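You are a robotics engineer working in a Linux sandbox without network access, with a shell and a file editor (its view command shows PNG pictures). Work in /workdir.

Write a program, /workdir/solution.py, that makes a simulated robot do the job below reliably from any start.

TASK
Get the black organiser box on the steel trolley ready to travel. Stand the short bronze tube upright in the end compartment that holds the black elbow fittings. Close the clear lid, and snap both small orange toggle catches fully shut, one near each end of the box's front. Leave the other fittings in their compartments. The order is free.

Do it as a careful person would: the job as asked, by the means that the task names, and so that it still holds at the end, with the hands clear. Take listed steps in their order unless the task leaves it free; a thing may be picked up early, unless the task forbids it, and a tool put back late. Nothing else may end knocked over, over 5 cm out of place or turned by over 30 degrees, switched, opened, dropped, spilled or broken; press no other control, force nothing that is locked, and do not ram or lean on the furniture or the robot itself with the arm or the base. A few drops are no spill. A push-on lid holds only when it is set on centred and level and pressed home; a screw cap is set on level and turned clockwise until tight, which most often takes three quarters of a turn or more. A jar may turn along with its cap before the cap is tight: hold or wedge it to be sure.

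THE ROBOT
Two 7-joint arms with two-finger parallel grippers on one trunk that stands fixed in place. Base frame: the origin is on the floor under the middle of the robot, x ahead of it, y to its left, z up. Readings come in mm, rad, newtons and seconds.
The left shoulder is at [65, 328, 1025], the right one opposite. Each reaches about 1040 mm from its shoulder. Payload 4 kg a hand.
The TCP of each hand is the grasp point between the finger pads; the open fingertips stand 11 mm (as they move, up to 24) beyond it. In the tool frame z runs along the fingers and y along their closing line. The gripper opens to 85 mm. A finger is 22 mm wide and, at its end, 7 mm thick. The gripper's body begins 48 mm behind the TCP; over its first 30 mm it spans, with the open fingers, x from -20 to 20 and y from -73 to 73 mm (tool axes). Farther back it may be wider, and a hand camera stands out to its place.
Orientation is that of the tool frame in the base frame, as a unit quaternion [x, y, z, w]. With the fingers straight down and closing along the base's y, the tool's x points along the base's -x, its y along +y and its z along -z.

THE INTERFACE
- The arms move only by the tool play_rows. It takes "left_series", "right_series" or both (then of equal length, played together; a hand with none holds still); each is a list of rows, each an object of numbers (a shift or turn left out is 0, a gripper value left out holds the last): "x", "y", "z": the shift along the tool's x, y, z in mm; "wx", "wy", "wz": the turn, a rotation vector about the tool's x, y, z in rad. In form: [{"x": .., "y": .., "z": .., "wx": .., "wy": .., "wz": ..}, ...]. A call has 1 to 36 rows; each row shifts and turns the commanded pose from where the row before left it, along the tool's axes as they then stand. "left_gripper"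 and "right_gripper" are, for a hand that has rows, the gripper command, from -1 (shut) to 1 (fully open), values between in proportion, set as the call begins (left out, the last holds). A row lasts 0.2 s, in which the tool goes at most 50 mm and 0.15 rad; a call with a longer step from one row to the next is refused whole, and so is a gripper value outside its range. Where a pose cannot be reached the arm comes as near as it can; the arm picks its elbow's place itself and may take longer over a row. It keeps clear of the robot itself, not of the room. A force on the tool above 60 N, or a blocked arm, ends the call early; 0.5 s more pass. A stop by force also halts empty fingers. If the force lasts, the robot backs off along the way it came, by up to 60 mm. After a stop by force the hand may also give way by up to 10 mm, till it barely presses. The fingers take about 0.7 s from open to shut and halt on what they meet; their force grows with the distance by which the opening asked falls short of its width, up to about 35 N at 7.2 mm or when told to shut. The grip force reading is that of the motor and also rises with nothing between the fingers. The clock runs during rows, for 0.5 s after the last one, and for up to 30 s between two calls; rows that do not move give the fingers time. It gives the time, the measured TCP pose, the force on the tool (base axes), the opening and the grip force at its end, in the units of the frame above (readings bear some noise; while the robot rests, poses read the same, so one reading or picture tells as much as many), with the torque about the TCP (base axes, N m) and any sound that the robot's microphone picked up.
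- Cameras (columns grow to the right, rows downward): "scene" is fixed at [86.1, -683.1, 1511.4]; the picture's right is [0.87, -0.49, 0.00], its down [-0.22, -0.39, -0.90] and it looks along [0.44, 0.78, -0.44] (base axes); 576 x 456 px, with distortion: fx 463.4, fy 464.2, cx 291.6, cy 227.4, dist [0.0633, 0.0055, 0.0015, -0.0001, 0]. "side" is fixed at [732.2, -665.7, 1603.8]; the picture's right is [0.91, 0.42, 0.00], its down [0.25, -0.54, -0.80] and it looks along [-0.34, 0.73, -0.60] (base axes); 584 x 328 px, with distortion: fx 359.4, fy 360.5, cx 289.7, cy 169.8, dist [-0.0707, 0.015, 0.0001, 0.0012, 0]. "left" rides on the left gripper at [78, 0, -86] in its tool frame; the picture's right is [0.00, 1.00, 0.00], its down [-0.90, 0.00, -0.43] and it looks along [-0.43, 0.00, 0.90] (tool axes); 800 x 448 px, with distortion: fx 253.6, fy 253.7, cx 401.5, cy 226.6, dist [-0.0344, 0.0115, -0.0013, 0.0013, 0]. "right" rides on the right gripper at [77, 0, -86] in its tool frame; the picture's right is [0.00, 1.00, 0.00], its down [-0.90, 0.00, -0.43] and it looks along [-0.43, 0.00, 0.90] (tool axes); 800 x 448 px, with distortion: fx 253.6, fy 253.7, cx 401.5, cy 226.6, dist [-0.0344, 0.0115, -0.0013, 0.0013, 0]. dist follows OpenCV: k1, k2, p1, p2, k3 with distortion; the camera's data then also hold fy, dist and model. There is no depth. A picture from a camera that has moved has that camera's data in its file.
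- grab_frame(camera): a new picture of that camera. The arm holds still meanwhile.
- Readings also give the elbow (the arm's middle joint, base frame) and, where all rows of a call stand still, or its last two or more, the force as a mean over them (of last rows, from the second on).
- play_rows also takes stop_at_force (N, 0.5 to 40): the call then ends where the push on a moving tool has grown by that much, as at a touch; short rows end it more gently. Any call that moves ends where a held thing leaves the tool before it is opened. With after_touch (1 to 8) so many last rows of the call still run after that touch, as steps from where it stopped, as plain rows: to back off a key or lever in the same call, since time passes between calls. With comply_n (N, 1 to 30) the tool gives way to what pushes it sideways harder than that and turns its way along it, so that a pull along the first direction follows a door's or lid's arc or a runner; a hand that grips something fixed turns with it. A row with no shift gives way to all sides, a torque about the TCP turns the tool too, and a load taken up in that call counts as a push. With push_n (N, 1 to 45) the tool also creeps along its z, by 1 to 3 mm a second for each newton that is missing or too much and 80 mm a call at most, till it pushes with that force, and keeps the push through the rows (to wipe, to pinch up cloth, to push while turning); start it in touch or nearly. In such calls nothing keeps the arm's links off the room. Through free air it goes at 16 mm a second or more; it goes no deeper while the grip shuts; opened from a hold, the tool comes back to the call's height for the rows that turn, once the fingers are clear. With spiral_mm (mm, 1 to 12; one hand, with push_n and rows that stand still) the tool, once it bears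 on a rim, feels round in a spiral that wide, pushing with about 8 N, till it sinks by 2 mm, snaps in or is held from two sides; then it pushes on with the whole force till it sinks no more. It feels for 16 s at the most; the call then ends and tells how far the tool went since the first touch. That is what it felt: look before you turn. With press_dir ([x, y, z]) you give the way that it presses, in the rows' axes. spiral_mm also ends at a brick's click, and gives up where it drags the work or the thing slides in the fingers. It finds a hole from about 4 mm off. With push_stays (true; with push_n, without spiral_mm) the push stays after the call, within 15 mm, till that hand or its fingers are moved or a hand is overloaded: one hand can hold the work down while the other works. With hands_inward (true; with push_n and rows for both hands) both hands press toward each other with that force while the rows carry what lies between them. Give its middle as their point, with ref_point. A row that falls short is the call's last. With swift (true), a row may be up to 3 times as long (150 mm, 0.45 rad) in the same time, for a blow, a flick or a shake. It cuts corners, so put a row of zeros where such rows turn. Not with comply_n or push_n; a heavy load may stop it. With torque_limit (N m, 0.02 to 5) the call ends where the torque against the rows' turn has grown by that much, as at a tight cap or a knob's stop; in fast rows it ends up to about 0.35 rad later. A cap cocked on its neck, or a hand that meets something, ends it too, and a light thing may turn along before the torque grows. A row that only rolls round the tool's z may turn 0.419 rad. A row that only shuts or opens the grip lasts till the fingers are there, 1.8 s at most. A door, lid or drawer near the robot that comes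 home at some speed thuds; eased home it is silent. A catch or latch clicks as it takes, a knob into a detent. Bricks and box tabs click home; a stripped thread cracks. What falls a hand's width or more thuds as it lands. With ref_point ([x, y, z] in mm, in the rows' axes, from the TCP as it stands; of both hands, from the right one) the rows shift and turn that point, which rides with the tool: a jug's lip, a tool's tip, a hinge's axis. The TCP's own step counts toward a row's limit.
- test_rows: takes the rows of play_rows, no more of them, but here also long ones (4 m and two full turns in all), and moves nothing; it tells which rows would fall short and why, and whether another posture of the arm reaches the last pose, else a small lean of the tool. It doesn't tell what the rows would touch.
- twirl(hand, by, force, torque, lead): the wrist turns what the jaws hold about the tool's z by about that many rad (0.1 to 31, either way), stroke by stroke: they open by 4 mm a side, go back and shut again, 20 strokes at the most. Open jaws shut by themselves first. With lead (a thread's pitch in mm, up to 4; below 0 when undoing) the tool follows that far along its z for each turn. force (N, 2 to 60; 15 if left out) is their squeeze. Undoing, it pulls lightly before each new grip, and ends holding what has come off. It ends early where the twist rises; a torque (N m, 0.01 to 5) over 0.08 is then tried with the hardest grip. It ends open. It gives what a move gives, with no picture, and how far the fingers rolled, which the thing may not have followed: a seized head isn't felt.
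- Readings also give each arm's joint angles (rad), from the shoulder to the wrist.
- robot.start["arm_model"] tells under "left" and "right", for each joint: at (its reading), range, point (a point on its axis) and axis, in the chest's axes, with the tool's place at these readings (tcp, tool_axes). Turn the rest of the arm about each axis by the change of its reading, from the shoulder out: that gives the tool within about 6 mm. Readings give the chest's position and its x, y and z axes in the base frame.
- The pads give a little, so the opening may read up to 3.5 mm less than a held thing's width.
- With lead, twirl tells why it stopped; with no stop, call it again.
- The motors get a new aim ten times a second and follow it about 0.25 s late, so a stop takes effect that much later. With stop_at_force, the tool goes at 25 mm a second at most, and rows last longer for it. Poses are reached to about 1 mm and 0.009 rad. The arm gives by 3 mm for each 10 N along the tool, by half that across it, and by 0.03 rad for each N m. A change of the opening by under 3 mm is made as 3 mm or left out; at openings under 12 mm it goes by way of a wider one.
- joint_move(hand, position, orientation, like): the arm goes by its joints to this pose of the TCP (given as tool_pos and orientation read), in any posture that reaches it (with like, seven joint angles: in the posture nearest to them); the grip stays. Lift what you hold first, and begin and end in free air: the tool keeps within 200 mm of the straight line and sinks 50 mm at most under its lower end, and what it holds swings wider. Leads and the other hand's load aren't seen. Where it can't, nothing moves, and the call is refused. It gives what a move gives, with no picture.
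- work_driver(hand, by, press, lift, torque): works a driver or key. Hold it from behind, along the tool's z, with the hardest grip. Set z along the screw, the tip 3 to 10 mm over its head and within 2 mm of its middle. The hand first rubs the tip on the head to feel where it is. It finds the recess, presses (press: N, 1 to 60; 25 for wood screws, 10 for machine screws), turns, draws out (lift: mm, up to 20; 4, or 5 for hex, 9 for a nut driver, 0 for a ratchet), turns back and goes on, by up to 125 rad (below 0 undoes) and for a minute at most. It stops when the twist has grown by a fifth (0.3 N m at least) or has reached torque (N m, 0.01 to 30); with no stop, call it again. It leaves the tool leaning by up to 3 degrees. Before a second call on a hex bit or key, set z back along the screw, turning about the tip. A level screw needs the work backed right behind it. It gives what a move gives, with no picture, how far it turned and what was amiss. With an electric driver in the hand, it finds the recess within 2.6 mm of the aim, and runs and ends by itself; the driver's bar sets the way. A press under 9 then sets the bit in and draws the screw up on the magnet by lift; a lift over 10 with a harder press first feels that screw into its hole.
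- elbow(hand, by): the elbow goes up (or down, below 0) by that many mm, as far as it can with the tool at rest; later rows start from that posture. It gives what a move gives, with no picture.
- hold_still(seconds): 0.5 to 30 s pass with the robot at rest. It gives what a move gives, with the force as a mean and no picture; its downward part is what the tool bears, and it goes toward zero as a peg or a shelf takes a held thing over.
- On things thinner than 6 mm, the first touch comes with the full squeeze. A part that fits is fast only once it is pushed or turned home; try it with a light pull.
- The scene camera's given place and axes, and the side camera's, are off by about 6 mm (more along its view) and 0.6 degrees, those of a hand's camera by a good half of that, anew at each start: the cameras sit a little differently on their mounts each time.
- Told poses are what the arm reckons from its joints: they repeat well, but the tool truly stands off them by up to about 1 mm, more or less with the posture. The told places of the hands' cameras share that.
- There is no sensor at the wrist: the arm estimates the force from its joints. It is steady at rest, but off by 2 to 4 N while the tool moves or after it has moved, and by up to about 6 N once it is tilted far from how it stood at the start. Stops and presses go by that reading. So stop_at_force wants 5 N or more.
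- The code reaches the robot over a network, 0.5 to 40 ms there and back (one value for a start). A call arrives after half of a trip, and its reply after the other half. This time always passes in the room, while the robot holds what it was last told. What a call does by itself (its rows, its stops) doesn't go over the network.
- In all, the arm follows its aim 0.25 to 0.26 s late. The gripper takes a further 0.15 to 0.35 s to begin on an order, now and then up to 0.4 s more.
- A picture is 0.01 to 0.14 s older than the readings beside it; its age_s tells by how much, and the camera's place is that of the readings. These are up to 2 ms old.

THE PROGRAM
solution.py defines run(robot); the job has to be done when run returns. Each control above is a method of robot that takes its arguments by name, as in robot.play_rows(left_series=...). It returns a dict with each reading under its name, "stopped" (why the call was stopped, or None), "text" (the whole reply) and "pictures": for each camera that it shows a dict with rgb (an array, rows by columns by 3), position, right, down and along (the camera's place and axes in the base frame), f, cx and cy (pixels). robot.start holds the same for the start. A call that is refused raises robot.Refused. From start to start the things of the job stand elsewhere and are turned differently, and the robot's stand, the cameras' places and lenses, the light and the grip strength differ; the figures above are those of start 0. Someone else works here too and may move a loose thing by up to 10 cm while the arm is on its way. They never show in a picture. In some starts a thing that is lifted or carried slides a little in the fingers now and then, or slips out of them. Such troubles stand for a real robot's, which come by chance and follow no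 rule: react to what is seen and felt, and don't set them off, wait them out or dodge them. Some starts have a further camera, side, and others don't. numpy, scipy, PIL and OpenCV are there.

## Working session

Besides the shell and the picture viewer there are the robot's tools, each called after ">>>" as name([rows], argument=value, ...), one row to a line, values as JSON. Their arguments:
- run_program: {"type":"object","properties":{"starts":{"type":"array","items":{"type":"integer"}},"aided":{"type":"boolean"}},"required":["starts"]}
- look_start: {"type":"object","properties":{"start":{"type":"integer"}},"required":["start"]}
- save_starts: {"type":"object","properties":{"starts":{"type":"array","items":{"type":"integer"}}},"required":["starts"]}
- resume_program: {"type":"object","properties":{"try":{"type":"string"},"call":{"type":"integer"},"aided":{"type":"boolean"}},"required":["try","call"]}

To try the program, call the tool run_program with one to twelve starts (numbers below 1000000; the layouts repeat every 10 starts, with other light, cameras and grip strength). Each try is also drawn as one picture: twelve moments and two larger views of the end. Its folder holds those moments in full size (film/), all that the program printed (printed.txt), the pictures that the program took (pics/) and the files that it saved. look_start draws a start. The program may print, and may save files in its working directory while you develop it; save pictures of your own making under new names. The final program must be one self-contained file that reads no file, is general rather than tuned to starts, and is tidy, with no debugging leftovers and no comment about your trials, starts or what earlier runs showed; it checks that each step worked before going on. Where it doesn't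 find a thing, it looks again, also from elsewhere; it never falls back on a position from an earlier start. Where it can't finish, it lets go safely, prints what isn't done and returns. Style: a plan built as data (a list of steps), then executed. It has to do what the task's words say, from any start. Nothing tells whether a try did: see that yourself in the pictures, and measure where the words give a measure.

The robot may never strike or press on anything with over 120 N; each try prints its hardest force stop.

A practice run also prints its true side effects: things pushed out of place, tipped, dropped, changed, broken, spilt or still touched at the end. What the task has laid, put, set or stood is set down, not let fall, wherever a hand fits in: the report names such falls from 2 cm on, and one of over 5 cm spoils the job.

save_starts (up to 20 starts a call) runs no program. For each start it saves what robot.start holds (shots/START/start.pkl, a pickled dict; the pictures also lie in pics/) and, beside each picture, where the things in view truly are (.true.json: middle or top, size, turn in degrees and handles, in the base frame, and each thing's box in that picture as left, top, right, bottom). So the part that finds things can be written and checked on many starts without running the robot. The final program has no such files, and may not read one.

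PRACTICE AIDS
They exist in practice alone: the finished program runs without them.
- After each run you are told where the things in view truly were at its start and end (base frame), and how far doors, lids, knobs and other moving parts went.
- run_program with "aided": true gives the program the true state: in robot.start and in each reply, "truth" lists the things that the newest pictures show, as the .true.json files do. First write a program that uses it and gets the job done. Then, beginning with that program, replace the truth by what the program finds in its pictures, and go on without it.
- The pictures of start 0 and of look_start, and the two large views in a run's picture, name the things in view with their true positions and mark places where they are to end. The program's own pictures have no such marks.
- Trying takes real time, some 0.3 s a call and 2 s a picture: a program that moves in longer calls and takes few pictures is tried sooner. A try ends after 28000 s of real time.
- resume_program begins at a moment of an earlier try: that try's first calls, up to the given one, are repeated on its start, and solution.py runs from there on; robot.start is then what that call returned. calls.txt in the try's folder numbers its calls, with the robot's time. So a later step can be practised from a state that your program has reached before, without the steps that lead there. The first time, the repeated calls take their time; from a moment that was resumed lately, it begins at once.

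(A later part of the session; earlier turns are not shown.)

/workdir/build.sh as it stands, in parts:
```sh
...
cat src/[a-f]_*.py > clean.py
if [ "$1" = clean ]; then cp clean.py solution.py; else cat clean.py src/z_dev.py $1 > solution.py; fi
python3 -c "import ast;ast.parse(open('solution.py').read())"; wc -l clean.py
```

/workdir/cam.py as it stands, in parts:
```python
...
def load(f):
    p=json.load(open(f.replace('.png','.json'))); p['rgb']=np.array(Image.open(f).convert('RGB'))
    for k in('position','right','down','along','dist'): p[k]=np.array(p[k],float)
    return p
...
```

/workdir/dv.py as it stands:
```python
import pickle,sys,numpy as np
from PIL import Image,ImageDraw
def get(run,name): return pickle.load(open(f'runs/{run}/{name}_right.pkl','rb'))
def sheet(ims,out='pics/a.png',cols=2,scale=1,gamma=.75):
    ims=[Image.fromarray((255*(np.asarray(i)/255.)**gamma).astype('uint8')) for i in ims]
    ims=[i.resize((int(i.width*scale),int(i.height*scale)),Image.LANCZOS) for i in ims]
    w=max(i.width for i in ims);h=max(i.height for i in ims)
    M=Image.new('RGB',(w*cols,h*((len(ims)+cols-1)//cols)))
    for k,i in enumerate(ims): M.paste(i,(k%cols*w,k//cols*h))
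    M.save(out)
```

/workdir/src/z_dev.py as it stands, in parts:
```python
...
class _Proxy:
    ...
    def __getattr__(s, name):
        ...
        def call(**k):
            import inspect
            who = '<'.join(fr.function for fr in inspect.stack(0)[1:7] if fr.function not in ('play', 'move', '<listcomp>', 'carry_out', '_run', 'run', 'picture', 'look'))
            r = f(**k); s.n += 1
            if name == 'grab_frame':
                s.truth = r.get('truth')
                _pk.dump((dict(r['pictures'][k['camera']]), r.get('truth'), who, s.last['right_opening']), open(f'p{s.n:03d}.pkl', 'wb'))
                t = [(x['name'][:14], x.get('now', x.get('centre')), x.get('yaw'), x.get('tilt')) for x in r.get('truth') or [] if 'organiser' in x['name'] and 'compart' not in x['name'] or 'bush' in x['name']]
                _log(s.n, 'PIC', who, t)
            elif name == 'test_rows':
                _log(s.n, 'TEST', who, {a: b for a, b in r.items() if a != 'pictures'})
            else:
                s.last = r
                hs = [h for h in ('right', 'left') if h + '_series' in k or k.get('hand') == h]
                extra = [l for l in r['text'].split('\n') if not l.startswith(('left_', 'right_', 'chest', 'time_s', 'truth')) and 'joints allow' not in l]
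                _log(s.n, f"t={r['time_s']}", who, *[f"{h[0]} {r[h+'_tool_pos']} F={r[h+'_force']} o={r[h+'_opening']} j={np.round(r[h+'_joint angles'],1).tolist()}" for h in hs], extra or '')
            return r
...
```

```bash
cd /workdir; cut -c1-330 runs/008_start0/log.txt | head -90
```

```text
1 t=8.6 make_ready<withdraw<get_ready<find_compartment r [379.7, -335.0, 1130.4] F=[0.0, 0.6, 1.0] o=85.2 j=[-0.1, -0.2, -0.0, 1.8, -0.0, 1.2, 0.1] 
2 t=16.3 make_ready<withdraw<get_ready<find_compartment l [379.7, 334.9, 1130.4] F=[-0.7, 0.7, 1.2] o=85.2 j=[-0.0, -0.2, -0.0, 1.8, -0.0, 1.2, 0.0] 
3 t=18.4 get_ready<find_compartment l [300.5, 479.3, 1128.9] F=[0.5, -0.1, 1.9] o=85.2 j=[-0.2, -0.1, 0.3, 1.7, 0.0, 1.6, 0.2] 
4 t=19.1 grip<get_ready<find_compartment r [379.7, -335.1, 1130.3] F=[-0.8, 0.9, 0.9] o=85.2 j=[-0.1, -0.2, -0.0, 1.8, -0.0, 1.2, 0.1] 
5 t=22.0 locate_box<find_compartment r [390.3, -69.7, 1209.5] F=[-0.6, 1.9, 1.8] o=85.2 j=[0.0, -0.0, -1.0, 1.5, 0.5, 1.3, -1.1] 
6 PIC locate_box<find_compartment [('bronze bush', [595.0, 235.0, 931.0], 154.0, 0), ('organiser box ', 75.0, None, None), ('near organiser', 45.0, None, None), ('far organiser ', 45.0, None, None), ('organiser box', [579.0, -120.0, 942.0], 0.0, 0)]
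   > guess_box [ 590.6 -118.6  928.4   -0.2   45.    45. ]
7 t=24.9 locate_box<find_compartment r [465.6, -198.9, 1118.9] F=[-0.8, 1.4, 1.2] o=85.2 j=[-0.1, 0.0, -0.2, 1.7, -0.3, 1.1, 0.7] 
8 PIC locate_box<find_compartment [('bronze bush', [595.0, 235.0, 931.0], 154.0, 0), ('organiser box ', 75.0, None, None), ('near organiser', 45.0, None, None), ('far organiser ', 45.0, None, None), ('organiser box', [579.0, -120.0, 942.0], 0.0, 0)]
9 t=28.7 locate_box<find_compartment r [465.7, -37.5, 1118.6] F=[-0.2, 1.8, 2.8] o=85.2 j=[0.8, 0.4, -0.2, 1.2, 0.5, 1.6, -1.6] 
10 PIC locate_box<find_compartment [('bronze bush', [595.0, 235.0, 931.0], 154.0, 0), ('organiser box ', 75.0, None, None), ('near organiser', 45.0, None, None), ('far organiser ', 45.0, None, None), ('organiser box', [579.0, -120.0, 942.0], 0.0, 0)]
11 t=31.1 locate_box<find_compartment r [401.1, -118.4, 1058.3] F=[-1.0, 2.9, 1.2] o=85.2 j=[0.9, -0.0, -0.2, 2.2, 1.1, 0.8, -1.9] 
12 PIC locate_box<find_compartment [('bronze bush', [595.0, 235.0, 931.0], 154.0, 0), ('organiser box ', 75.0, None, None), ('near organiser', 45.0, None, None), ('far organiser ', 45.0, None, None), ('organiser box', [579.0, -120.0, 942.0], 0.0, 0)]
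   > fit_box [ 588.8 -120.4  919.2    0.1   43.3   42.7] [-0.3  0.2  5.1 -0.6  0.3 -0.2] 0.79
   > lid_angle 76
13 t=33.6 find_compartment r [388.6, -120.4, 1109.2] F=[-1.3, 3.0, 0.7] o=85.2 j=[1.0, -0.1, 0.0, 1.9, 0.6, 1.0, -1.2] 
14 PIC find_compartment [('bronze bush', [595.0, 235.0, 931.0], 154.0, 0), ('organiser box ', 75.0, None, None), ('near organiser', 45.0, None, None), ('far organiser ', 45.0, None, None), ('organiser box', [579.0, -120.0, 942.0], 0.0, 0)]
## find the compartment with the elbows: done
15 t=34.4 grip<stand_tube r [388.5, -120.4, 1108.9] F=[-1.3, 2.9, 0.6] o=85.2 j=[1.0, -0.1, 0.0, 1.9, 0.6, 1.0, -1.2] 
16 t=35.5 locate_box<stand_tube r [388.5, -120.4, 1109.0] F=[-1.4, 2.8, 0.5] o=85.2 j=[1.0, -0.1, 0.0, 1.9, 0.6, 1.0, -1.2] 
17 PIC locate_box<stand_tube [('bronze bush', [595.0, 235.0, 931.0], 154.0, 0), ('organiser box ', 75.0, None, None), ('near organiser', 45.0, None, None), ('far organiser ', 45.0, None, None), ('organiser box', [579.0, -120.0, 942.0], 0.0, 0)]
   > guess_box [ 587.8 -118.8  919.2    0.3   45.    45. ]
18 t=37.1 locate_box<stand_tube r [413.2, -119.9, 1039.4] F=[0.6, 3.4, 0.7] o=85.2 j=[0.9, 0.0, 0.1, 1.9, 0.4, 0.9, -0.9] 
19 PIC locate_box<stand_tube [('bronze bush', [595.0, 235.0, 931.0], 154.0, 0), ('organiser box ', 75.0, None, None), ('near organiser', 45.0, None, None), ('far organiser ', 45.0, None, None), ('organiser box', [579.0, -120.0, 942.0], 0.0, 0)]
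   > fit_box [ 588.6 -120.   919.2    0.1   43.4   43.3] [-0.3  0.2  5.1 -0.6  0.3 -0.2] 0.78
   > lid_angle 86
20 t=39.3 look_into<stand_tube r [453.7, -224.6, 1078.5] F=[-1.6, 2.5, 0.6] o=85.2 j=[0.7, -0.1, 0.3, 1.9, 0.3, 0.9, -0.5] 
21 PIC look_into<stand_tube [('bronze bush', [595.0, 235.0, 931.0], 154.0, 0), ('organiser box ', 75.0, None, None), ('near organiser', 45.0, None, None), ('far organiser ', 45.0, None, None), ('organiser box', [579.0, -120.0, 942.0], 0.0, 0)]
22 t=42.2 find_tube<stand_tube r [436.8, 50.0, 1120.2] F=[-1.4, 1.9, 0.5] o=85.2 j=[1.0, 0.2, 0.1, 1.6, 0.4, 0.9, -0.8] 
23 PIC find_tube<stand_tube [('bronze bush', [595.0, 235.0, 931.0], 154.0, 0), ('organiser box ', 75.0, None, None), ('near organiser', 45.0, None, None), ('far organiser ', 45.0, None, None), ('organiser box', [579.0, -120.0, 942.0], 0.0, 0)]
   > see_tube Tube(middle=array([597.9, 235.4, 930.2]), axis=array([0., 0., 1.]))
24 TEST reaches<inspect_tube<stand_tube {'stopped': None, 'text': 'every row is in reach', 'every row is in reach': '', 'truth': [{'name': 'bronze bush', 'centre': [595.0, 235.0, 931.0], 'size': [30.0, 26.0, 22.0], 'yaw': 154.0, 'tilt': 0, 'foot_top_z': [920.0, 942.0]}, {'name': 'organiser box front compartment', 'top': [586.0, 
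25 t=44.6 inspect_tube<stand_tube r [527.2, 194.6, 1043.8] F=[-1.2, 1.5, 0.1] o=85.2 j=[1.0, 0.6, 0.0, 1.4, 0.4, 0.6, -0.7] 
26 PIC inspect_tube<stand_tube [('bronze bush', [595.0, 235.0, 931.0], 154.0, 0), ('organiser box ', 75.0, None, None), ('near organiser', 45.0, None, None), ('far organiser ', 45.0, None, None), ('organiser box', [579.0, -120.0, 942.0], 0.0, 0)]
   > see_tube Tube(middle=array([598.4, 236.4, 930.2]), axis=array([0., 0., 1.]))
27 TEST reaches<choose_grasp<g<stand_tube {'stopped': None, 'text': 'every row is in reach', 'every row is in reach': '', 'truth': [{'name': 'bronze bush', 'centre': [595.0, 235.0, 931.0], 'size': [30.0, 26.0, 22.0], 'yaw': 154.0, 'tilt': 0, 'foot_top_z': [920.0, 942.0]}, {'name': 'organiser box front compartment', 'top': [586.0
   > choose_grasp (30, 40)
   > free_spot [ 45. -98.   4.]
28 t=47.5 grip<pick_tube<stand_tube r [527.2, 194.3, 1043.7] F=[-0.7, 2.1, 0.3] o=44.4 j=[1.0, 0.5, 0.0, 1.4, 0.4, 0.6, -0.7] 
29 t=49.0 pick_tube<stand_tube r [587.2, 229.9, 1015.6] F=[-1.0, 3.4, 1.1] o=44.4 j=[0.9, 0.7, -0.0, 1.1, 0.4, 0.7, -0.6] 
30 t=51.8 pick_tube<stand_tube r [587.5, 230.2, 980.3] F=[-1.6, 2.3, -0.6] o=44.4 j=[0.9, 0.8, 0.0, 1.2, 0.4, 0.6, -0.7] 
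31 PIC pick_tube<stand_tube [('bronze bush', [595.0, 235.0, 931.0], 154.0, 0), ('organiser box ', 75.0, None, None), ('near organiser', 45.0, None, None), ('far organiser ', 45.0, None, None), ('organiser box', [579.0, -120.0, 942.0], 0.0, 0)]
   > see_tube Tube(middle=array([597.9, 235.7, 930.2]), axis=array([0., 0., 1.]))
32 t=52.9 pick_tube<stand_tube r [586.8, 229.3, 980.4] F=[-1.0, 1.4, -0.4] o=44.4 j=[0.9, 0.7, 0.0, 1.2, 0.4, 0.6, -0.7] 
33 t=55.4 pick_tube<stand_tube r [586.7, 229.5, 949.9] F=[-0.4, 2.6, 0.4] o=44.4 j=[0.9, 0.8, 0.1, 1.2, 0.4, 0.5, -0.7] 
34 PIC pick_tube<stand_tube [('bronze bush', [595.0, 235.0, 931.0], 154.0, 0), ('organiser box ', 75.0, None, None), ('near organiser', 45.0, None, None), ('far organiser ', 45.0, None, None), ('organiser box', [579.0, -120.0, 942.0], 0.0, 0)]
   > see_tube Tube(middle=array([601.4, 513.2, 930.2]), axis=array([0., 0., 1.]))
35 t=57.4 pick_tube<stand_tube r [587.3, 229.7, 1013.5] F=[-0.8, 3.3, -0.7] o=44.4 j=[0.9, 0.7, 0.0, 1.1, 0.4, 0.7, -0.6] 
## stand the tube in it: the tube has been moved
36 t=63.7 withdraw<get_ready r [377.1, -334.6, 1129.5] F=[-2.0, 1.1, 1.6] o=44.4 j=[0.9, -0.4, 0.6, 1.9, 0.3, 1.2, -0.4] 
37 t=67.0 make_ready<withdraw<get_ready r [379.9, -335.0, 1130.3] F=[-1.3, 0.7, 1.5] o=44.4 j=[-0.0, -0.2, -0.0, 1.8, -0.0, 1.2, 0.0] 
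38 t=69.3 withdraw<get_ready l [379.6, 335.6, 1130.6] F=[-0.2, 2.0, 0.7] o=85.2 j=[-0.0, -0.2, -0.0, 1.8, -0.0, 1.2, 0.0] 
39 t=70.0 make_ready<withdraw<get_ready l [380.5, 335.1, 1130.5] F=[0.0, 1.9, 0.0] o=85.2 j=[-0.0, -0.2, 0.0, 1.8, -0.0, 1.2, 0.0] 
40 t=72.1 get_ready l [298.1, 479.6, 1129.7] F=[-2.2, -1.1, -0.6] o=85.2 j=[-0.2, -0.1, 0.3, 1.7, 0.0, 1.6, 0.2] 
41 t=73.4 grip<get_ready r [380.1, -334.9, 1130.2] F=[-2.0, 1.9, 2.0] o=85.2 j=[-0.0, -0.2, -0.0, 1.8, -0.0, 1.2, 0.0] 
42 t=74.1 grip<stand_tube r [380.1, -334.9, 1130.2] F=[-2.2, 1.7, 2.0] o=85.2 j=[-0.0, -0.2, -0.0, 1.8, -0.0, 1.2, 0.0] 
43 t=76.6 locate_box<stand_tube r [388.8, -119.1, 1109.8] F=[-1.5, 2.6, 0.6] o=85.2 j=[-0.1, -0.1, -0.8, 1.9, 0.4, 0.9, -1.0] 
44 PIC locate_box<stand_tube [('bronze bush', [595.0, 235.0, 931.0], 154.0, 0), ('organiser box ', 75.0, None, None), ('near organiser', 45.0, None, None), ('far organiser ', 45.0, None, None), ('organiser box', [579.0, -120.0, 942.0], 0.0, 0)]
   > guess_box [ 588.  -119.2  919.2   -0.    45.    45. ]
45 t=78.2 locate_box<stand_tube r [412.9, -119.3, 1038.2] F=[-2.8, 0.9, 1.4] o=85.2 j=[-0.0, 0.1, -0.9, 1.9, 0.5, 0.9, -1.1] 
46 PIC locate_box<stand_tube [('bronze bush', [595.0, 235.0, 931.0], 154.0, 0), ('organiser box ', 75.0, None, None), ('near organiser', 45.0, None, None), ('far organiser ', 45.0, None, None), ('organiser box', [579.0, -120.0, 942.0], 0.0, 0)]
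   > fit_box [ 588.8 -120.3  919.2   -0.    42.7   43.7] [-0.3  0.2  5.1 -0.6  0.3 -0.2] 0.77
   > lid_angle 77
47 t=80.7 look_into<stand_tube r [454.1, -225.4, 1079.8] F=[0.0, 2.1, 1.9] o=85.2 j=[-0.3, -0.1, -0.6, 1.9, 0.2, 0.8, -0.4] 
48 PIC look_into<stand_tube [('bronze bush', [595.0, 235.0, 931.0], 154.0, 0), ('organiser box ', 75.0, None, None), ('near organiser', 45.0, None, None), ('far organiser ', 45.0, None, None), ('organiser box', [579.0, -120.0, 942.0], 0.0, 0)]
49 t=83.7 find_tube<stand_tube r [438.5, 50.4, 1118.8] F=[-0.3, 1.8, 0.9] o=85.2 j=[0.3, 0.3, -0.9, 1.6, 0.8, 1.0, -1.1] 
50 PIC find_tube<stand_tube [('bronze bush', [595.0, 235.0, 931.0], 154.0, 0), ('organiser box ', 75.0, None, None), ('near organiser', 45.0, None, None), ('far organiser ', 45.0, None, None), ('organiser box', [579.0, -120.0, 942.0], 0.0, 0)]
   > see_tube Tube(middle=array([597.2, 235.5, 930.2]), axis=array([0., 0., 1.]))
51 TEST reaches<inspect_tube<stand_tube {'stopped': None, 'text': 'every row is in reach', 'every row is in reach': '', 'truth': [{'name': 'bronze bush', 'centre': [595.0, 235.0, 931.0], 'size': [30.0, 26.0, 22.0], 'yaw': 154.0, 'tilt': 0, 'foot_top_z': [920.0, 942.0]}, {'name': 'organiser box front compartment', 'top': [586.0, 
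52 t=86.1 inspect_tube<stand_tube r [525.8, 194.3, 1044.1] F=[-0.2, 1.3, 1.4] o=85.2 j=[0.5, 0.7, -0.8, 1.3, 1.1, 0.9, -1.1] 
53 PIC inspect_tube<stand_tube [('bronze bush', [595.0, 235.0, 931.0], 154.0, 0), ('organiser box ', 75.0, None, None), ('near organiser', 45.0, None, None), ('far organiser ', 45.0, None, None), ('organiser box', [579.0, -120.0, 942.0], 0.0, 0)]
   > see_tube Tube(middle=array([598. , 235.8, 930.2]), axis=array([0., 0., 1.]))
54 TEST reaches<choose_grasp<g<stand_tube {'stopped': None, 'text': 'every row is in reach', 'every row is in reach': '', 'truth': [{'name': 'bronze bush', 'centre': [595.0, 235.0, 931.0], 'size': [30.0, 26.0, 22.0], 'yaw': 154.0, 'tilt': 0, 'foot_top_z': [920.0, 942.0]}, {'name': 'organiser box front compartment', 'top': [586.0
   > choose_grasp (30, 40)
   > free_spot [ 48. -98.   4.]
55 t=89.5 grip<pick_tube<stand_tube r [525.6, 194.4, 1044.1] F=[-0.2, 1.3, 1.6] o=43.9 j=[0.5, 0.7, -0.8, 1.3, 1.1, 0.9, -1.1] 
56 t=91.0 pick_tube<stand_tube r [587.1, 229.7, 1015.5] F=[-2.3, 2.1, 0.3] o=43.9 j=[0.6, 0.8, -0.8, 1.1, 1.1, 0.9, -1.0] 
57 t=93.7 pick_tube<stand_tube r [586.7, 230.0, 980.9] F=[-0.1, 0.2, -1.1] o=43.9 j=[0.6, 0.9, -0.7, 1.2, 1.2, 0.8, -1.1] 
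58 PIC pick_tube<stand_tube [('bronze bush', [595.0, 235.0, 931.0], 154.0, 0), ('organiser box ', 75.0, None, None), ('near organiser', 45.0, None, None), ('far organiser ', 45.0, None, None), ('organiser box', [579.0, -120.0, 942.0], 0.0, 0)]
   > see_tube Tube(middle=array([598. , 235.9, 930.2]), axis=array([0., 0., 1.]))
59 t=94.9 pick_tube<stand_tube r [587.8, 229.3, 979.9] F=[-1.0, 1.5, -1.3] o=43.9 j=[0.6, 0.9, -0.7, 1.2, 1.2, 0.8, -1.1] 
60 t=97.4 pick_tube<stand_tube r [586.3, 230.0, 950.1] F=[0.0, 0.5, 0.3] o=43.9 j=[0.6, 0.9, -0.7, 1.2, 1.2, 0.8, -1.1] 
61 PIC pick_tube<stand_tube [('bronze bush', [595.0, 235.0, 931.0], 154.0, 0), ('organiser box ', 75.0, None, None), ('near organiser', 45.0, None, None), ('far organiser ', 45.0, None, None), ('organiser box', [579.0, -120.0, 942.0], 0.0, 0)]
   > see_tube Tube(middle=array([602.6, 514. , 930.2]), axis=array([0., 0., 1.]))
62 t=99.3 pick_tube<stand_tube r [587.1, 229.9, 1013.7] F=[0.4, 1.5, 0.8] o=43.9 j=[0.6, 0.8, -0.8, 1.1, 1.1, 0.9, -1.0] 
## stand the tube in it: the tube has been moved
63 t=105.7 withdraw<get_ready r [379.2, -335.1, 1128.9] F=[-0.7, 1.6, 1.5] o=43.9 j=[-0.2, -0.2, -0.1, 1.9, -0.1, 1.2, 0.1] 
64 t=106.8 make_ready<withdraw<get_ready r [380.1, -335.5, 1130.2] F=[-1.0, 2.4, 1.6] o=43.9 j=[-0.1, -0.2, -0.0, 1.9, -0.0, 1.2, 0.1] 
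65 t=109.1 withdraw<get_ready l [381.2, 334.8, 1129.6] F=[0.6, 1.1, -0.4] o=85.2 j=[-0.0, -0.2, -0.0, 1.8, -0.0, 1.2, 0.0] 
66 t=109.8 make_ready<withdraw<get_ready l [379.8, 334.7, 1129.7] F=[0.0, 0.5, -0.8] o=85.2 j=[-0.0, -0.2, -0.0, 1.8, -0.0, 1.2, 0.0] 
```

View /workdir/runs/008_start0/film.png

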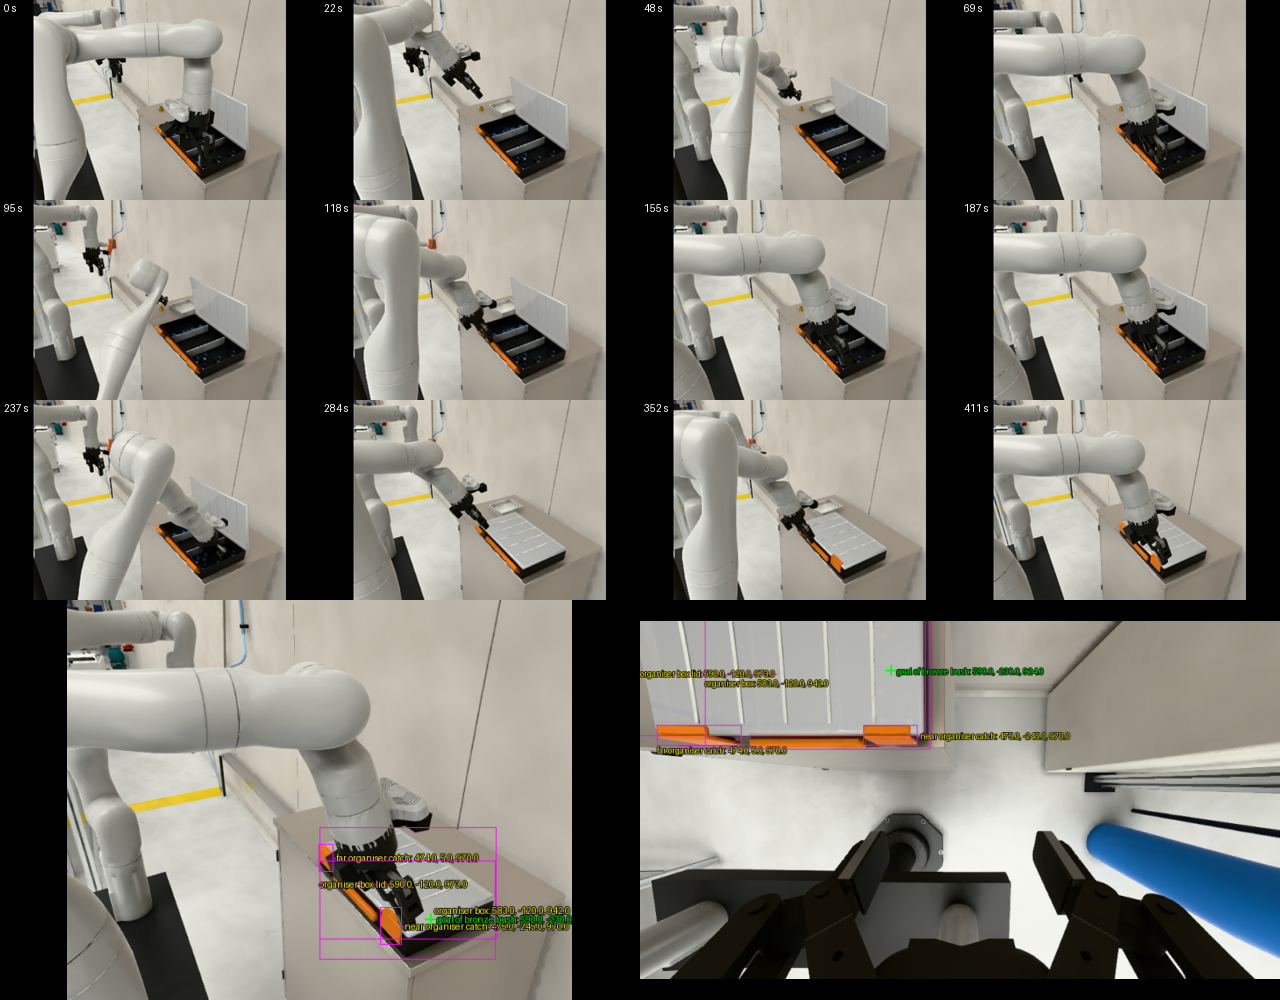

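```bash
cd /workdir; python3 - <<'E'
s=open('src/z_dev.py').read()
s=s.replace("{a: b for a, b in r.items() if a != 'pictures'}","r['text'][:400].split('truth')[0]")
s=s.replace("""t = [(x['name'][:14], x.get('now', x.get('centre')), x.get('yaw'), x.get('tilt')) for x in r.get('truth') or [] if 'organiser' in x['name'] and 'compart' not in x['name'] or 'bush' in x['name']]""",
"""t = ' '.join(f"{x['name'].split()[0 if 'catch' in x['name'] else -1]}={x['now'] if 'now' in x else (x['centre'], x['yaw'], x['tilt'])}" for x in r.get('truth') or [] if 'organiser' in x['name'] and 'compart' not in x['name'] or 'bush' in x['name'])""")
open('src/z_dev.py','w').write(s)
E
sed -n '/^13[5-9] /,$p' runs/008_start0/log.txt | grep -v TEST | sed "s/('bronze bush', //; s/, None, None//g; s/organiser//g; s/, axis.*//" | cut -c1-250 | tail -n +8
python3 -c "
import pickle
from dv import sheet
sheet([pickle.load(open(f'runs/008_start0/p{k:03d}.pkl','rb'))[0]['rgb'] for k in (26,34,17,19)])"
```

```text
140 t=217.1 pick_tube<stand_tube r [586.2, 229.4, 980.6] F=[-1.6, 2.4, 1.2] o=44.4 j=[0.6, 0.9, -0.7, 1.2, 1.2, 0.9, -1.1] 
141 t=219.6 pick_tube<stand_tube r [587.0, 230.0, 949.4] F=[-0.2, 2.5, 0.6] o=44.4 j=[0.6, 0.9, -0.7, 1.2, 1.2, 0.8, -1.1] 
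142 PIC pick_tube<stand_tube [[595.0, 235.0, 931.0], 154.0, 0), (' box ', 75.0), ('near ', 45.0), ('far  ', 45.0), (' box', [579.0, -120.0, 942.0], 0.0, 0)]
   > see_tube Tube(middle=array([597.8, 236.2, 930.2])
143 t=220.8 pick_tube<stand_tube r [586.6, 229.8, 950.8] F=[0.5, 2.4, -0.2] o=44.4 j=[0.6, 0.9, -0.7, 1.2, 1.2, 0.8, -1.1] 
144 t=222.6 grip<pick_tube<stand_tube r [586.7, 229.8, 950.9] F=[0.2, 2.7, -0.2] o=24.7 j=[0.6, 0.9, -0.7, 1.2, 1.2, 0.8, -1.1] 
145 t=224.5 pick_tube<stand_tube r [586.9, 229.8, 1013.6] F=[0.2, 2.0, -0.3] o=24.7 j=[0.6, 0.8, -0.8, 1.1, 1.1, 0.9, -1.0] 
146 t=228.7 carry_to_box<stand_tube r [502.0, -217.9, 1022.7] F=[0.6, 2.5, 0.8] o=24.7 j=[-0.2, 0.1, -0.6, 2.1, 0.8, 0.4, -1.1] 
147 PIC carry_to_box<stand_tube [[512.0, -218.0, 1003.0], 124.0, 0), (' box ', 75.0), ('near ', 45.0), ('far  ', 45.0), (' box', [579.0, -120.0, 942.0], 0.0, 0)]
   > fit_box [ 589.7 -120.   919.2    0.2   43.8   43.8] [-0.3  0.2  5.1 -0.6  0.3 -0.2] 0.93
148 t=230.6 set_down<stand_tube r [596.6, -219.0, 1013.9] F=[0.1, 3.3, 1.2] o=24.7 j=[-0.2, 0.3, -0.6, 1.9, 1.0, 0.5, -1.2] 
149 t=232.3 set_down<stand_tube r [621.2, -218.1, 984.3] F=[-0.1, 2.7, 1.3] o=24.7 j=[-0.1, 0.4, -0.5, 1.9, 1.2, 0.4, -1.3] 
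150 t=234.2 set_down<stand_tube r [621.3, -217.9, 964.3] F=[-0.9, 2.7, 1.0] o=24.7 j=[-0.0, 0.4, -0.4, 1.9, 1.3, 0.4, -1.4] 
151 t=236.7 set_down<stand_tube r [621.0, -217.9, 954.9] F=[-0.5, 2.4, 4.6] o=24.7 j=[-0.0, 0.4, -0.4, 2.0, 1.4, 0.4, -1.5] 
152 t=237.6 grip<set_down<stand_tube r [620.9, -218.2, 953.7] F=[-0.3, 1.4, 4.5] o=34.1 j=[-0.1, 0.4, -0.5, 2.0, 1.3, 0.4, -1.5] 
153 t=239.9 set_down<stand_tube r [595.9, -218.4, 1010.7] F=[-0.2, 2.3, 0.4] o=34.3 j=[-0.2, 0.3, -0.6, 1.9, 1.0, 0.5, -1.2] 
154 t=241.2 grip<tube_stands r [596.0, -218.5, 1010.6] F=[-0.1, 2.1, 0.7] o=84.7 j=[-0.2, 0.3, -0.6, 1.9, 1.0, 0.5, -1.2] 
155 t=243.3 look_into<tube_stands r [455.0, -224.9, 1080.5] F=[0.2, 2.3, 0.4] o=84.7 j=[-0.5, -0.1, -0.8, 1.9, 0.1, 0.8, -0.4] 
156 PIC look_into<tube_stands [[631.0, -217.0, 935.0], 124.0, 0), (' box ', 75.0), ('near ', 45.0), ('far  ', 45.0), (' box', [579.0, -120.0, 942.0], 0.0, 0)]
   > see_tube Tube(middle=array([ 635.1, -218.2,  934.2])
## stand the tube in it: done
157 t=245.9 withdraw<close_lid r [379.0, -335.5, 1129.5] F=[0.8, 1.7, 3.0] o=84.7 j=[-0.5, -0.3, -0.3, 1.8, -0.1, 1.2, 0.2] 
158 t=247.8 make_ready<withdraw<close_lid r [379.5, -334.7, 1130.0] F=[-0.3, 0.4, 2.3] o=84.7 j=[-0.1, -0.2, -0.0, 1.9, -0.0, 1.2, 0.0] 
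159 t=248.5 grip<close_lid r [379.5, -334.8, 1130.1] F=[-0.5, 0.5, 2.3] o=84.7 j=[-0.1, -0.2, -0.0, 1.8, -0.0, 1.2, 0.0] 
160 t=251.0 locate_box<close_lid r [389.5, -120.3, 1108.0] F=[-0.7, 2.3, 1.5] o=84.7 j=[-0.1, -0.1, -0.9, 1.9, 0.4, 0.9, -1.0] 
161 PIC locate_box<close_lid [[631.0, -217.0, 935.0], 124.0, 0), (' box ', 75.0), ('near ', 45.0), ('far  ', 45.0), (' box', [579.0, -120.0, 942.0], 0.0, 0)]
   > guess_box [ 588.  -119.1  919.2    0.2   45.    45. ]
162 t=252.6 locate_box<close_lid r [412.8, -120.1, 1038.5] F=[-0.5, 1.6, 1.8] o=84.7 j=[-0.1, 0.1, -0.9, 1.9, 0.5, 0.9, -1.0] 
163 PIC locate_box<close_lid [[631.0, -217.0, 935.0], 124.0, 0), (' box ', 75.0), ('near ', 45.0), ('far  ', 45.0), (' box', [579.0, -120.0, 942.0], 0.0, 0)]
   > fit_box [ 588.8 -119.9  919.2    0.1   43.6   43.3] [-0.3  0.2  5.1 -0.6  0.3 -0.2] 0.78
   > lid_angle 96
164 t=257.3 close_lid r [698.7, -119.2, 1232.5] F=[-1.3, 0.0, 1.9] o=84.7 j=[0.3, 0.7, -0.8, 0.4, 0.8, 1.7, 1.1] 
165 t=260.4 close_lid r [721.3, -119.1, 1189.5] F=[-1.0, 0.6, 3.9] o=85.2 j=[0.2, 0.8, -0.8, 0.5, 0.8, 1.6, 1.0] 
166 t=261.9 grip<close_lid r [720.2, -119.3, 1192.3] F=[-0.2, 1.1, 9.3] o=34.1 j=[0.2, 0.8, -0.8, 0.5, 0.8, 1.6, 1.0] 
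167 t=269.1 close_lid r [479.8, -119.6, 1002.1] F=[-2.6, 1.2, 6.1] o=36.0 j=[0.2, 0.3, -0.8, 2.3, 1.7, 0.9, -0.7] ['heard: thud']
168 t=273.4 close_lid r [458.9, -120.3, 990.9] F=[1.4, 2.5, 1.5] o=34.1 j=[0.3, 0.3, -0.8, 2.4, 1.7, 1.0, -0.8] 
169 t=274.7 close_lid r [421.8, -120.8, 1016.4] F=[0.0, 1.2, 2.0] o=34.1 j=[0.3, 0.2, -0.9, 2.4, 1.5, 1.0, -0.7] 
170 t=279.2 withdraw<lid_is_shut r [381.5, -334.9, 1130.4] F=[-1.0, 1.7, 1.2] o=34.1 j=[0.0, -0.2, 0.1, 1.8, 0.0, 1.2, 0.0] 
171 t=280.1 make_ready<withdraw<lid_is_shut r [379.9, -334.9, 1129.9] F=[0.3, 2.2, 2.4] o=34.1 j=[-0.1, -0.2, -0.0, 1.9, -0.0, 1.2, 0.0] 
172 t=281.6 grip<lid_is_shut r [379.9, -334.9, 1129.9] F=[0.3, 1.8, 2.0] o=85.2 j=[-0.1, -0.2, -0.0, 1.9, -0.0, 1.2, 0.0] 
173 t=284.2 locate_box<lid_is_shut r [389.9, -120.4, 1110.6] F=[1.1, 2.5, 3.9] o=85.2 j=[-0.1, -0.1, -0.9, 1.9, 0.4, 0.9, -1.0] 
174 PIC locate_box<lid_is_shut [[632.0, -217.0, 935.0], 124.0, 0), (' box ', -0.0), ('near ', 45.1), ('far  ', 45.1), (' box', [579.0, -120.0, 942.0], 0.0, 0)]
   > guess_box [ 588.2 -119.5  919.2    0.3   45.    45. ]
175 t=285.8 locate_box<lid_is_shut r [413.8, -120.7, 1038.5] F=[1.1, 0.5, 1.3] o=85.2 j=[-0.1, 0.1, -0.9, 1.9, 0.5, 0.9, -1.1] 
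176 PIC locate_box<lid_is_shut [[632.0, -217.0, 935.0], 124.0, 0), (' box ', -0.0), ('near ', 45.1), ('far  ', 45.1), (' box', [579.0, -120.0, 942.0], 0.0, 0)]
   > fit_box [ 588.8 -120.   919.2    0.    42.8   42. ] [-0.3  0.2  5.1 -0.6  0.3 -0.2] 0.86
177 t=287.8 grip<lid_is_shut r [413.8, -120.8, 1038.5] F=[1.2, 0.7, 0.9] o=0.0 j=[-0.1, 0.1, -0.9, 1.9, 0.5, 0.9, -1.1] 
178 t=289.5 lid_is_shut r [500.7, -146.9, 1071.3] F=[-1.1, 0.4, 0.7] o=0.0 j=[-0.2, 0.3, -0.8, 1.6, 0.5, 1.1, -0.8] 
179 t=292.8 lid_is_shut r [499.9, -147.2, 1016.3] F=[-0.4, 0.9, 2.4] o=0.0 j=[-0.1, 0.3, -0.8, 1.7, 0.5, 0.9, -0.9] 
180 t=296.1 lid_is_shut r [500.1, -147.1, 1006.4] F=[0.7, 2.0, 2.1] o=0.0 j=[-0.1, 0.3, -0.8, 1.8, 0.6, 0.9, -0.9] ["stopped in row 14 (right hand): the force on the tool changed by as much as was asked; the commanded pose now lies on the row's line,
181 t=297.6 lid_is_shut r [500.7, -147.3, 1071.8] F=[0.0, 1.6, 1.5] o=0.0 j=[-0.1, 0.3, -0.8, 1.6, 0.5, 1.1, -0.8] 
## close the lid: done
182 t=300.7 withdraw<snap_catch r [380.1, -335.2, 1130.2] F=[-0.4, 0.5, 0.6] o=0.0 j=[-0.4, -0.2, -0.3, 1.8, -0.1, 1.2, 0.2] 
183 t=302.3 make_ready<withdraw<snap_catch r [380.1, -335.0, 1130.3] F=[-0.5, 1.2, 1.1] o=0.0 j=[-0.0, -0.2, -0.0, 1.8, -0.0, 1.2, 0.0] 
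184 t=303.0 grip<snap_catch r [380.1, -334.9, 1130.4] F=[-0.8, 1.1, 1.1] o=0.0 j=[-0.0, -0.2, -0.0, 1.8, -0.0, 1.2, 0.0] 
185 t=305.3 withdraw<snap_catch l [379.5, 334.9, 1130.4] F=[0.4, 2.3, 0.0] o=85.2 j=[-0.0, -0.2, 0.0, 1.8, 0.0, 1.2, 0.0] 
186 t=306.1 make_ready<withdraw<snap_catch l [380.3, 334.4, 1129.7] F=[0.7, 2.1, 0.5] o=85.2 j=[-0.0, -0.2, -0.0, 1.8, 0.0, 1.2, 0.0] 
187 t=307.8 grip<snap_catch l [379.9, 334.8, 1130.2] F=[-0.4, 0.5, 1.7] o=0.0 j=[-0.0, -0.2, 0.0, 1.9, -0.0, 1.2, 0.0] 
188 t=311.4 snap_catch r [715.4, -245.3, 1035.1] F=[-0.9, 0.8, 0.5] o=0.0 j=[0.1, 0.6, -0.0, 1.1, 0.1, 1.1, -0.2] 
189 t=317.3 snap_catch l [424.7, -236.1, 1027.2] F=[0.5, 3.0, 0.9] o=0.0 j=[0.5, 0.7, -0.7, 1.3, 0.0, 0.8, 0.7] 
190 t=320.2 snap_catch r [715.1, -244.6, 986.1] F=[-1.5, 2.9, 1.8] o=0.0 j=[0.1, 0.6, -0.0, 1.2, 0.1, 1.0, -0.2] 
191 t=323.3 snap_catch l [425.5, -235.7, 973.9] F=[-0.2, 2.1, 2.8] o=0.0 j=[0.5, 0.7, -0.6, 1.4, 0.1, 0.7, 0.7] 
192 t=325.0 snap_catch r [708.1, -245.2, 986.6] F=[3.6, 1.7, 1.7] o=0.0 j=[0.1, 0.6, -0.0, 1.2, 0.1, 0.9, -0.2] 
193 t=329.4 snap_catch l [452.2, -237.5, 985.0] F=[-6.8, 1.1, -2.0] o=0.0 j=[0.4, 0.8, -0.7, 1.3, 0.1, 0.8, 0.7] 
194 t=330.9 move_both<snap_catch r [711.0, -245.5, 988.4] F=[8.4, 2.0, 3.0] o=0.0 j=[0.1, 0.6, -0.0, 1.2, 0.1, 0.9, -0.2] l [454.2, -238.5, 986.4] F=[-8.1, 1.6, -3.5] o=0.0 j=[0.4, 0.8, -0.7, 1.2, 0.1, 0.8, 0.7] 
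195 t=332.4 move_both<snap_catch r [710.7, -245.9, 988.5] F=[12.9, 1.7, 2.5] o=0.0 j=[0.1, 0.6, -0.0, 1.2, 0.1, 0.9, -0.2] l [456.2, -238.8, 986.6] F=[-11.4, 2.5, -1.7] o=0.0 j=[0.4, 0.8, -0.7, 1.2, 0.1, 0.8, 0.7] ['heard: click']
196 t=334.5 move_both<snap_catch r [711.8, -245.8, 987.0] F=[1.1, 0.7, 5.9] o=0.0 j=[0.1, 0.6, -0.0, 1.2, 0.1, 1.0, -0.2] l [456.4, -237.5, 990.3] F=[-2.5, 0.4, 0.9] o=0.0 j=[0.4, 0.8, -0.7, 1.2, 0.1, 0.8, 0.7] 
197 t=336.4 move_both<snap_catch r [722.6, -245.2, 985.6] F=[-0.4, 1.6, 1.3] o=0.0 j=[0.1, 0.7, -0.0, 1.2, 0.1, 1.0, -0.2] l [426.3, -236.5, 974.6] F=[1.5, 2.6, 1.9] o=0.0 j=[0.5, 0.7, -0.6, 1.4, 0.1, 0.7, 0.7] 
198 t=342.7 snap_catch l [379.9, 334.3, 1130.5] F=[0.0, -0.1, 0.4] o=0.0 j=[-0.0, -0.2, 0.0, 1.9, -0.0, 1.2, 0.0] 
199 t=346.8 snap_catch r [379.9, -335.7, 1129.7] F=[-1.7, -0.1, 1.7] o=0.0 j=[-0.1, -0.2, -0.0, 1.8, -0.0, 1.2, 0.1] 
200 t=348.4 grip<catch_is_shut r [380.0, -335.6, 1129.7] F=[-1.8, -0.2, 1.7] o=85.2 j=[-0.1, -0.2, -0.0, 1.8, -0.0, 1.2, 0.1] 
201 t=350.9 locate_box<catch_is_shut r [388.8, -119.9, 1108.4] F=[0.8, 1.5, 2.4] o=85.2 j=[-0.1, -0.2, -0.9, 1.9, 0.4, 0.9, -1.0] 
202 PIC locate_box<catch_is_shut [[635.0, -219.0, 935.0], 125.0, 0), (' box ', -0.0), ('near ', 0.0), ('far  ', 45.2), (' box', [581.0, -122.0, 942.0], 1.0, 0)]
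   > guess_box [ 589.7 -120.7  919.2    0.8    0.    45. ]
203 t=352.5 locate_box<catch_is_shut r [414.3, -123.7, 1038.9] F=[-1.3, 1.0, 0.6] o=85.2 j=[-0.1, 0.1, -0.9, 1.9, 0.5, 0.9, -1.0] 
204 PIC locate_box<catch_is_shut [[635.0, -219.0, 935.0], 125.0, 0), (' box ', -0.0), ('near ', 0.0), ('far  ', 45.2), (' box', [581.0, -122.0, 942.0], 1.0, 0)]
   > fit_box [ 590.7 -121.8  919.2    0.7   -1.8   42.2] [-0.3  0.2  5.1 -0.6  0.3 -0.2] 0.78
## snap the right catch: done
205 t=355.7 withdraw<snap_catch r [379.0, -335.2, 1130.6] F=[-0.7, 0.2, 3.0] o=85.2 j=[-0.3, -0.2, -0.2, 1.8, -0.1, 1.2, 0.1] 
206 t=357.1 make_ready<withdraw<snap_catch r [379.9, -335.3, 1129.6] F=[-0.2, 1.8, 4.1] o=85.2 j=[-0.1, -0.2, -0.0, 1.9, -0.0, 1.2, 0.0] 
207 t=358.8 grip<snap_catch r [379.9, -335.3, 1129.6] F=[-0.3, 1.9, 4.1] o=0.0 j=[-0.1, -0.2, -0.0, 1.9, -0.0, 1.2, 0.0] 
208 t=359.6 make_ready<withdraw<snap_catch l [380.6, 334.8, 1130.4] F=[-0.5, 1.7, 0.0] o=0.0 j=[-0.1, -0.2, -0.0, 1.8, -0.0, 1.2, 0.0] 
209 t=360.4 grip<snap_catch l [380.6, 334.8, 1130.4] F=[-0.6, 1.6, 0.0] o=0.0 j=[-0.1, -0.2, -0.0, 1.8, -0.0, 1.2, 0.0] 
210 t=365.1 snap_catch l [716.5, 7.2, 1035.7] F=[0.1, 0.8, -1.8] o=0.0 j=[0.4, 0.9, -0.3, 0.6, 0.5, 1.4, -0.6] 
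211 t=369.8 snap_catch r [426.1, -5.9, 1025.7] F=[0.0, 0.1, 1.1] o=0.0 j=[0.4, 0.3, 0.1, 1.8, -0.7, 1.0, 1.6] 
212 t=372.7 snap_catch l [715.2, 4.7, 986.3] F=[-0.4, -0.1, 0.3] o=0.0 j=[0.4, 0.9, -0.4, 0.7, 0.5, 1.3, -0.7] 
213 t=375.8 snap_catch r [426.7, -8.0, 974.5] F=[0.6, 0.4, -0.2] o=0.0 j=[0.4, 0.4, 0.1, 1.9, -0.8, 0.9, 1.8] 
214 t=377.6 snap_catch l [708.3, 5.1, 986.7] F=[0.8, 1.3, -0.3] o=0.0 j=[0.4, 0.9, -0.4, 0.8, 0.5, 1.2, -0.7] 
215 t=381.7 snap_catch r [454.3, -8.1, 986.3] F=[-7.3, 0.1, -2.7] o=0.0 j=[0.4, 0.4, 0.1, 1.8, -0.8, 0.9, 1.7] 
216 t=383.2 move_both<snap_catch r [458.3, -6.9, 988.0] F=[-8.6, 0.4, -3.4] o=0.0 j=[0.4, 0.4, 0.1, 1.7, -0.8, 1.0, 1.7] l [710.9, 5.6, 988.5] F=[7.4, 0.7, 0.6] o=0.0 j=[0.4, 0.9, -0.4, 0.8, 0.5, 1.2, -0.7] ['heard: click']
217 t=385.3 move_both<snap_catch r [458.4, -7.7, 990.7] F=[-2.5, 0.4, -1.7] o=0.0 j=[0.4, 0.4, 0.1, 1.8, -0.8, 0.9, 1.7] l [711.5, 4.9, 987.1] F=[1.4, 1.2, 1.1] o=0.0 j=[0.4, 0.9, -0.4, 0.7, 0.5, 1.3, -0.7] 
218 t=387.2 move_both<snap_catch r [426.4, -8.6, 974.7] F=[0.2, 1.5, 0.2] o=0.0 j=[0.4, 0.4, 0.1, 1.9, -0.8, 0.9, 1.8] l [722.7, 5.0, 986.6] F=[-0.4, 1.7, 0.4] o=0.0 j=[0.4, 0.9, -0.4, 0.7, 0.5, 1.3, -0.7] 
219 t=392.3 snap_catch r [378.8, -335.7, 1131.0] F=[0.0, 1.0, 1.3] o=0.0 j=[-0.0, -0.2, -0.0, 1.9, -0.0, 1.2, 0.0] 
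220 t=397.7 snap_catch l [379.3, 334.6, 1130.4] F=[-1.0, 1.2, 1.3] o=0.0 j=[-0.1, -0.2, -0.0, 1.9, -0.0, 1.2, 0.0] 
221 t=399.4 grip<catch_is_shut r [378.8, -335.6, 1130.8] F=[0.3, 2.4, 1.2] o=85.2 j=[-0.0, -0.2, -0.0, 1.9, -0.0, 1.2, 0.0] 
222 t=401.9 locate_box<catch_is_shut r [389.6, -123.6, 1110.1] F=[0.7, 1.7, 1.8] o=85.2 j=[-0.1, -0.2, -0.8, 1.9, 0.4, 0.9, -0.9] 
223 PIC locate_box<catch_is_shut [[636.0, -218.0, 935.0], 124.0, 0), (' box ', -0.0), ('near ', 0.0), ('far  ', 0.0), (' box', [583.0, -120.0, 942.0], 0.0, 0)]
   > guess_box [ 592.  -119.9  919.2    0.3    0.     0. ]
224 t=403.5 locate_box<catch_is_shut r [417.4, -121.6, 1039.0] F=[-0.2, 2.5, 1.4] o=85.2 j=[-0.0, 0.1, -0.8, 1.9, 0.5, 0.9, -1.0] 
225 PIC locate_box<catch_is_shut [[636.0, -218.0, 935.0], 124.0, 0), (' box ', -0.0), ('near ', 0.0), ('far  ', 0.0), (' box', [583.0, -120.0, 942.0], 0.0, 0)]
   > fit_box [ 593.1 -120.4  919.2    0.1   -1.8   -2.1] [-0.3  0.2  5.1 -0.6  0.3 -0.2] 0.69
## snap the left catch: done
226 t=406.7 withdraw<get_ready r [379.3, -335.1, 1129.8] F=[-0.3, 1.4, 2.4] o=85.2 j=[-0.2, -0.2, -0.1, 1.9, -0.1, 1.2, 0.1] 
227 t=407.9 make_ready<withdraw<get_ready<<module> r [379.4, -334.9, 1129.6] F=[-0.6, 1.5, 2.6] o=85.2 j=[-0.1, -0.2, -0.0, 1.9, -0.0, 1.2, 0.0] 
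228 t=408.6 make_ready<withdraw<get_ready<<module> l [380.0, 335.4, 1130.5] F=[-0.3, 0.6, 0.3] o=0.0 j=[-0.1, -0.2, -0.0, 1.8, -0.0, 1.2, 0.0] 
229 t=410.8 get_ready<<module> l [299.3, 479.5, 1130.2] F=[0.2, -1.2, 0.8] o=0.0 j=[-0.2, -0.1, 0.3, 1.7, 0.0, 1.6, 0.2] 
230 t=411.5 grip<get_ready<<module> r [380.1, -335.3, 1129.9] F=[-1.9, 1.2, 2.6] o=85.2 j=[-0.1, -0.2, -0.0, 1.9, -0.0, 1.2, 0.1] 
```

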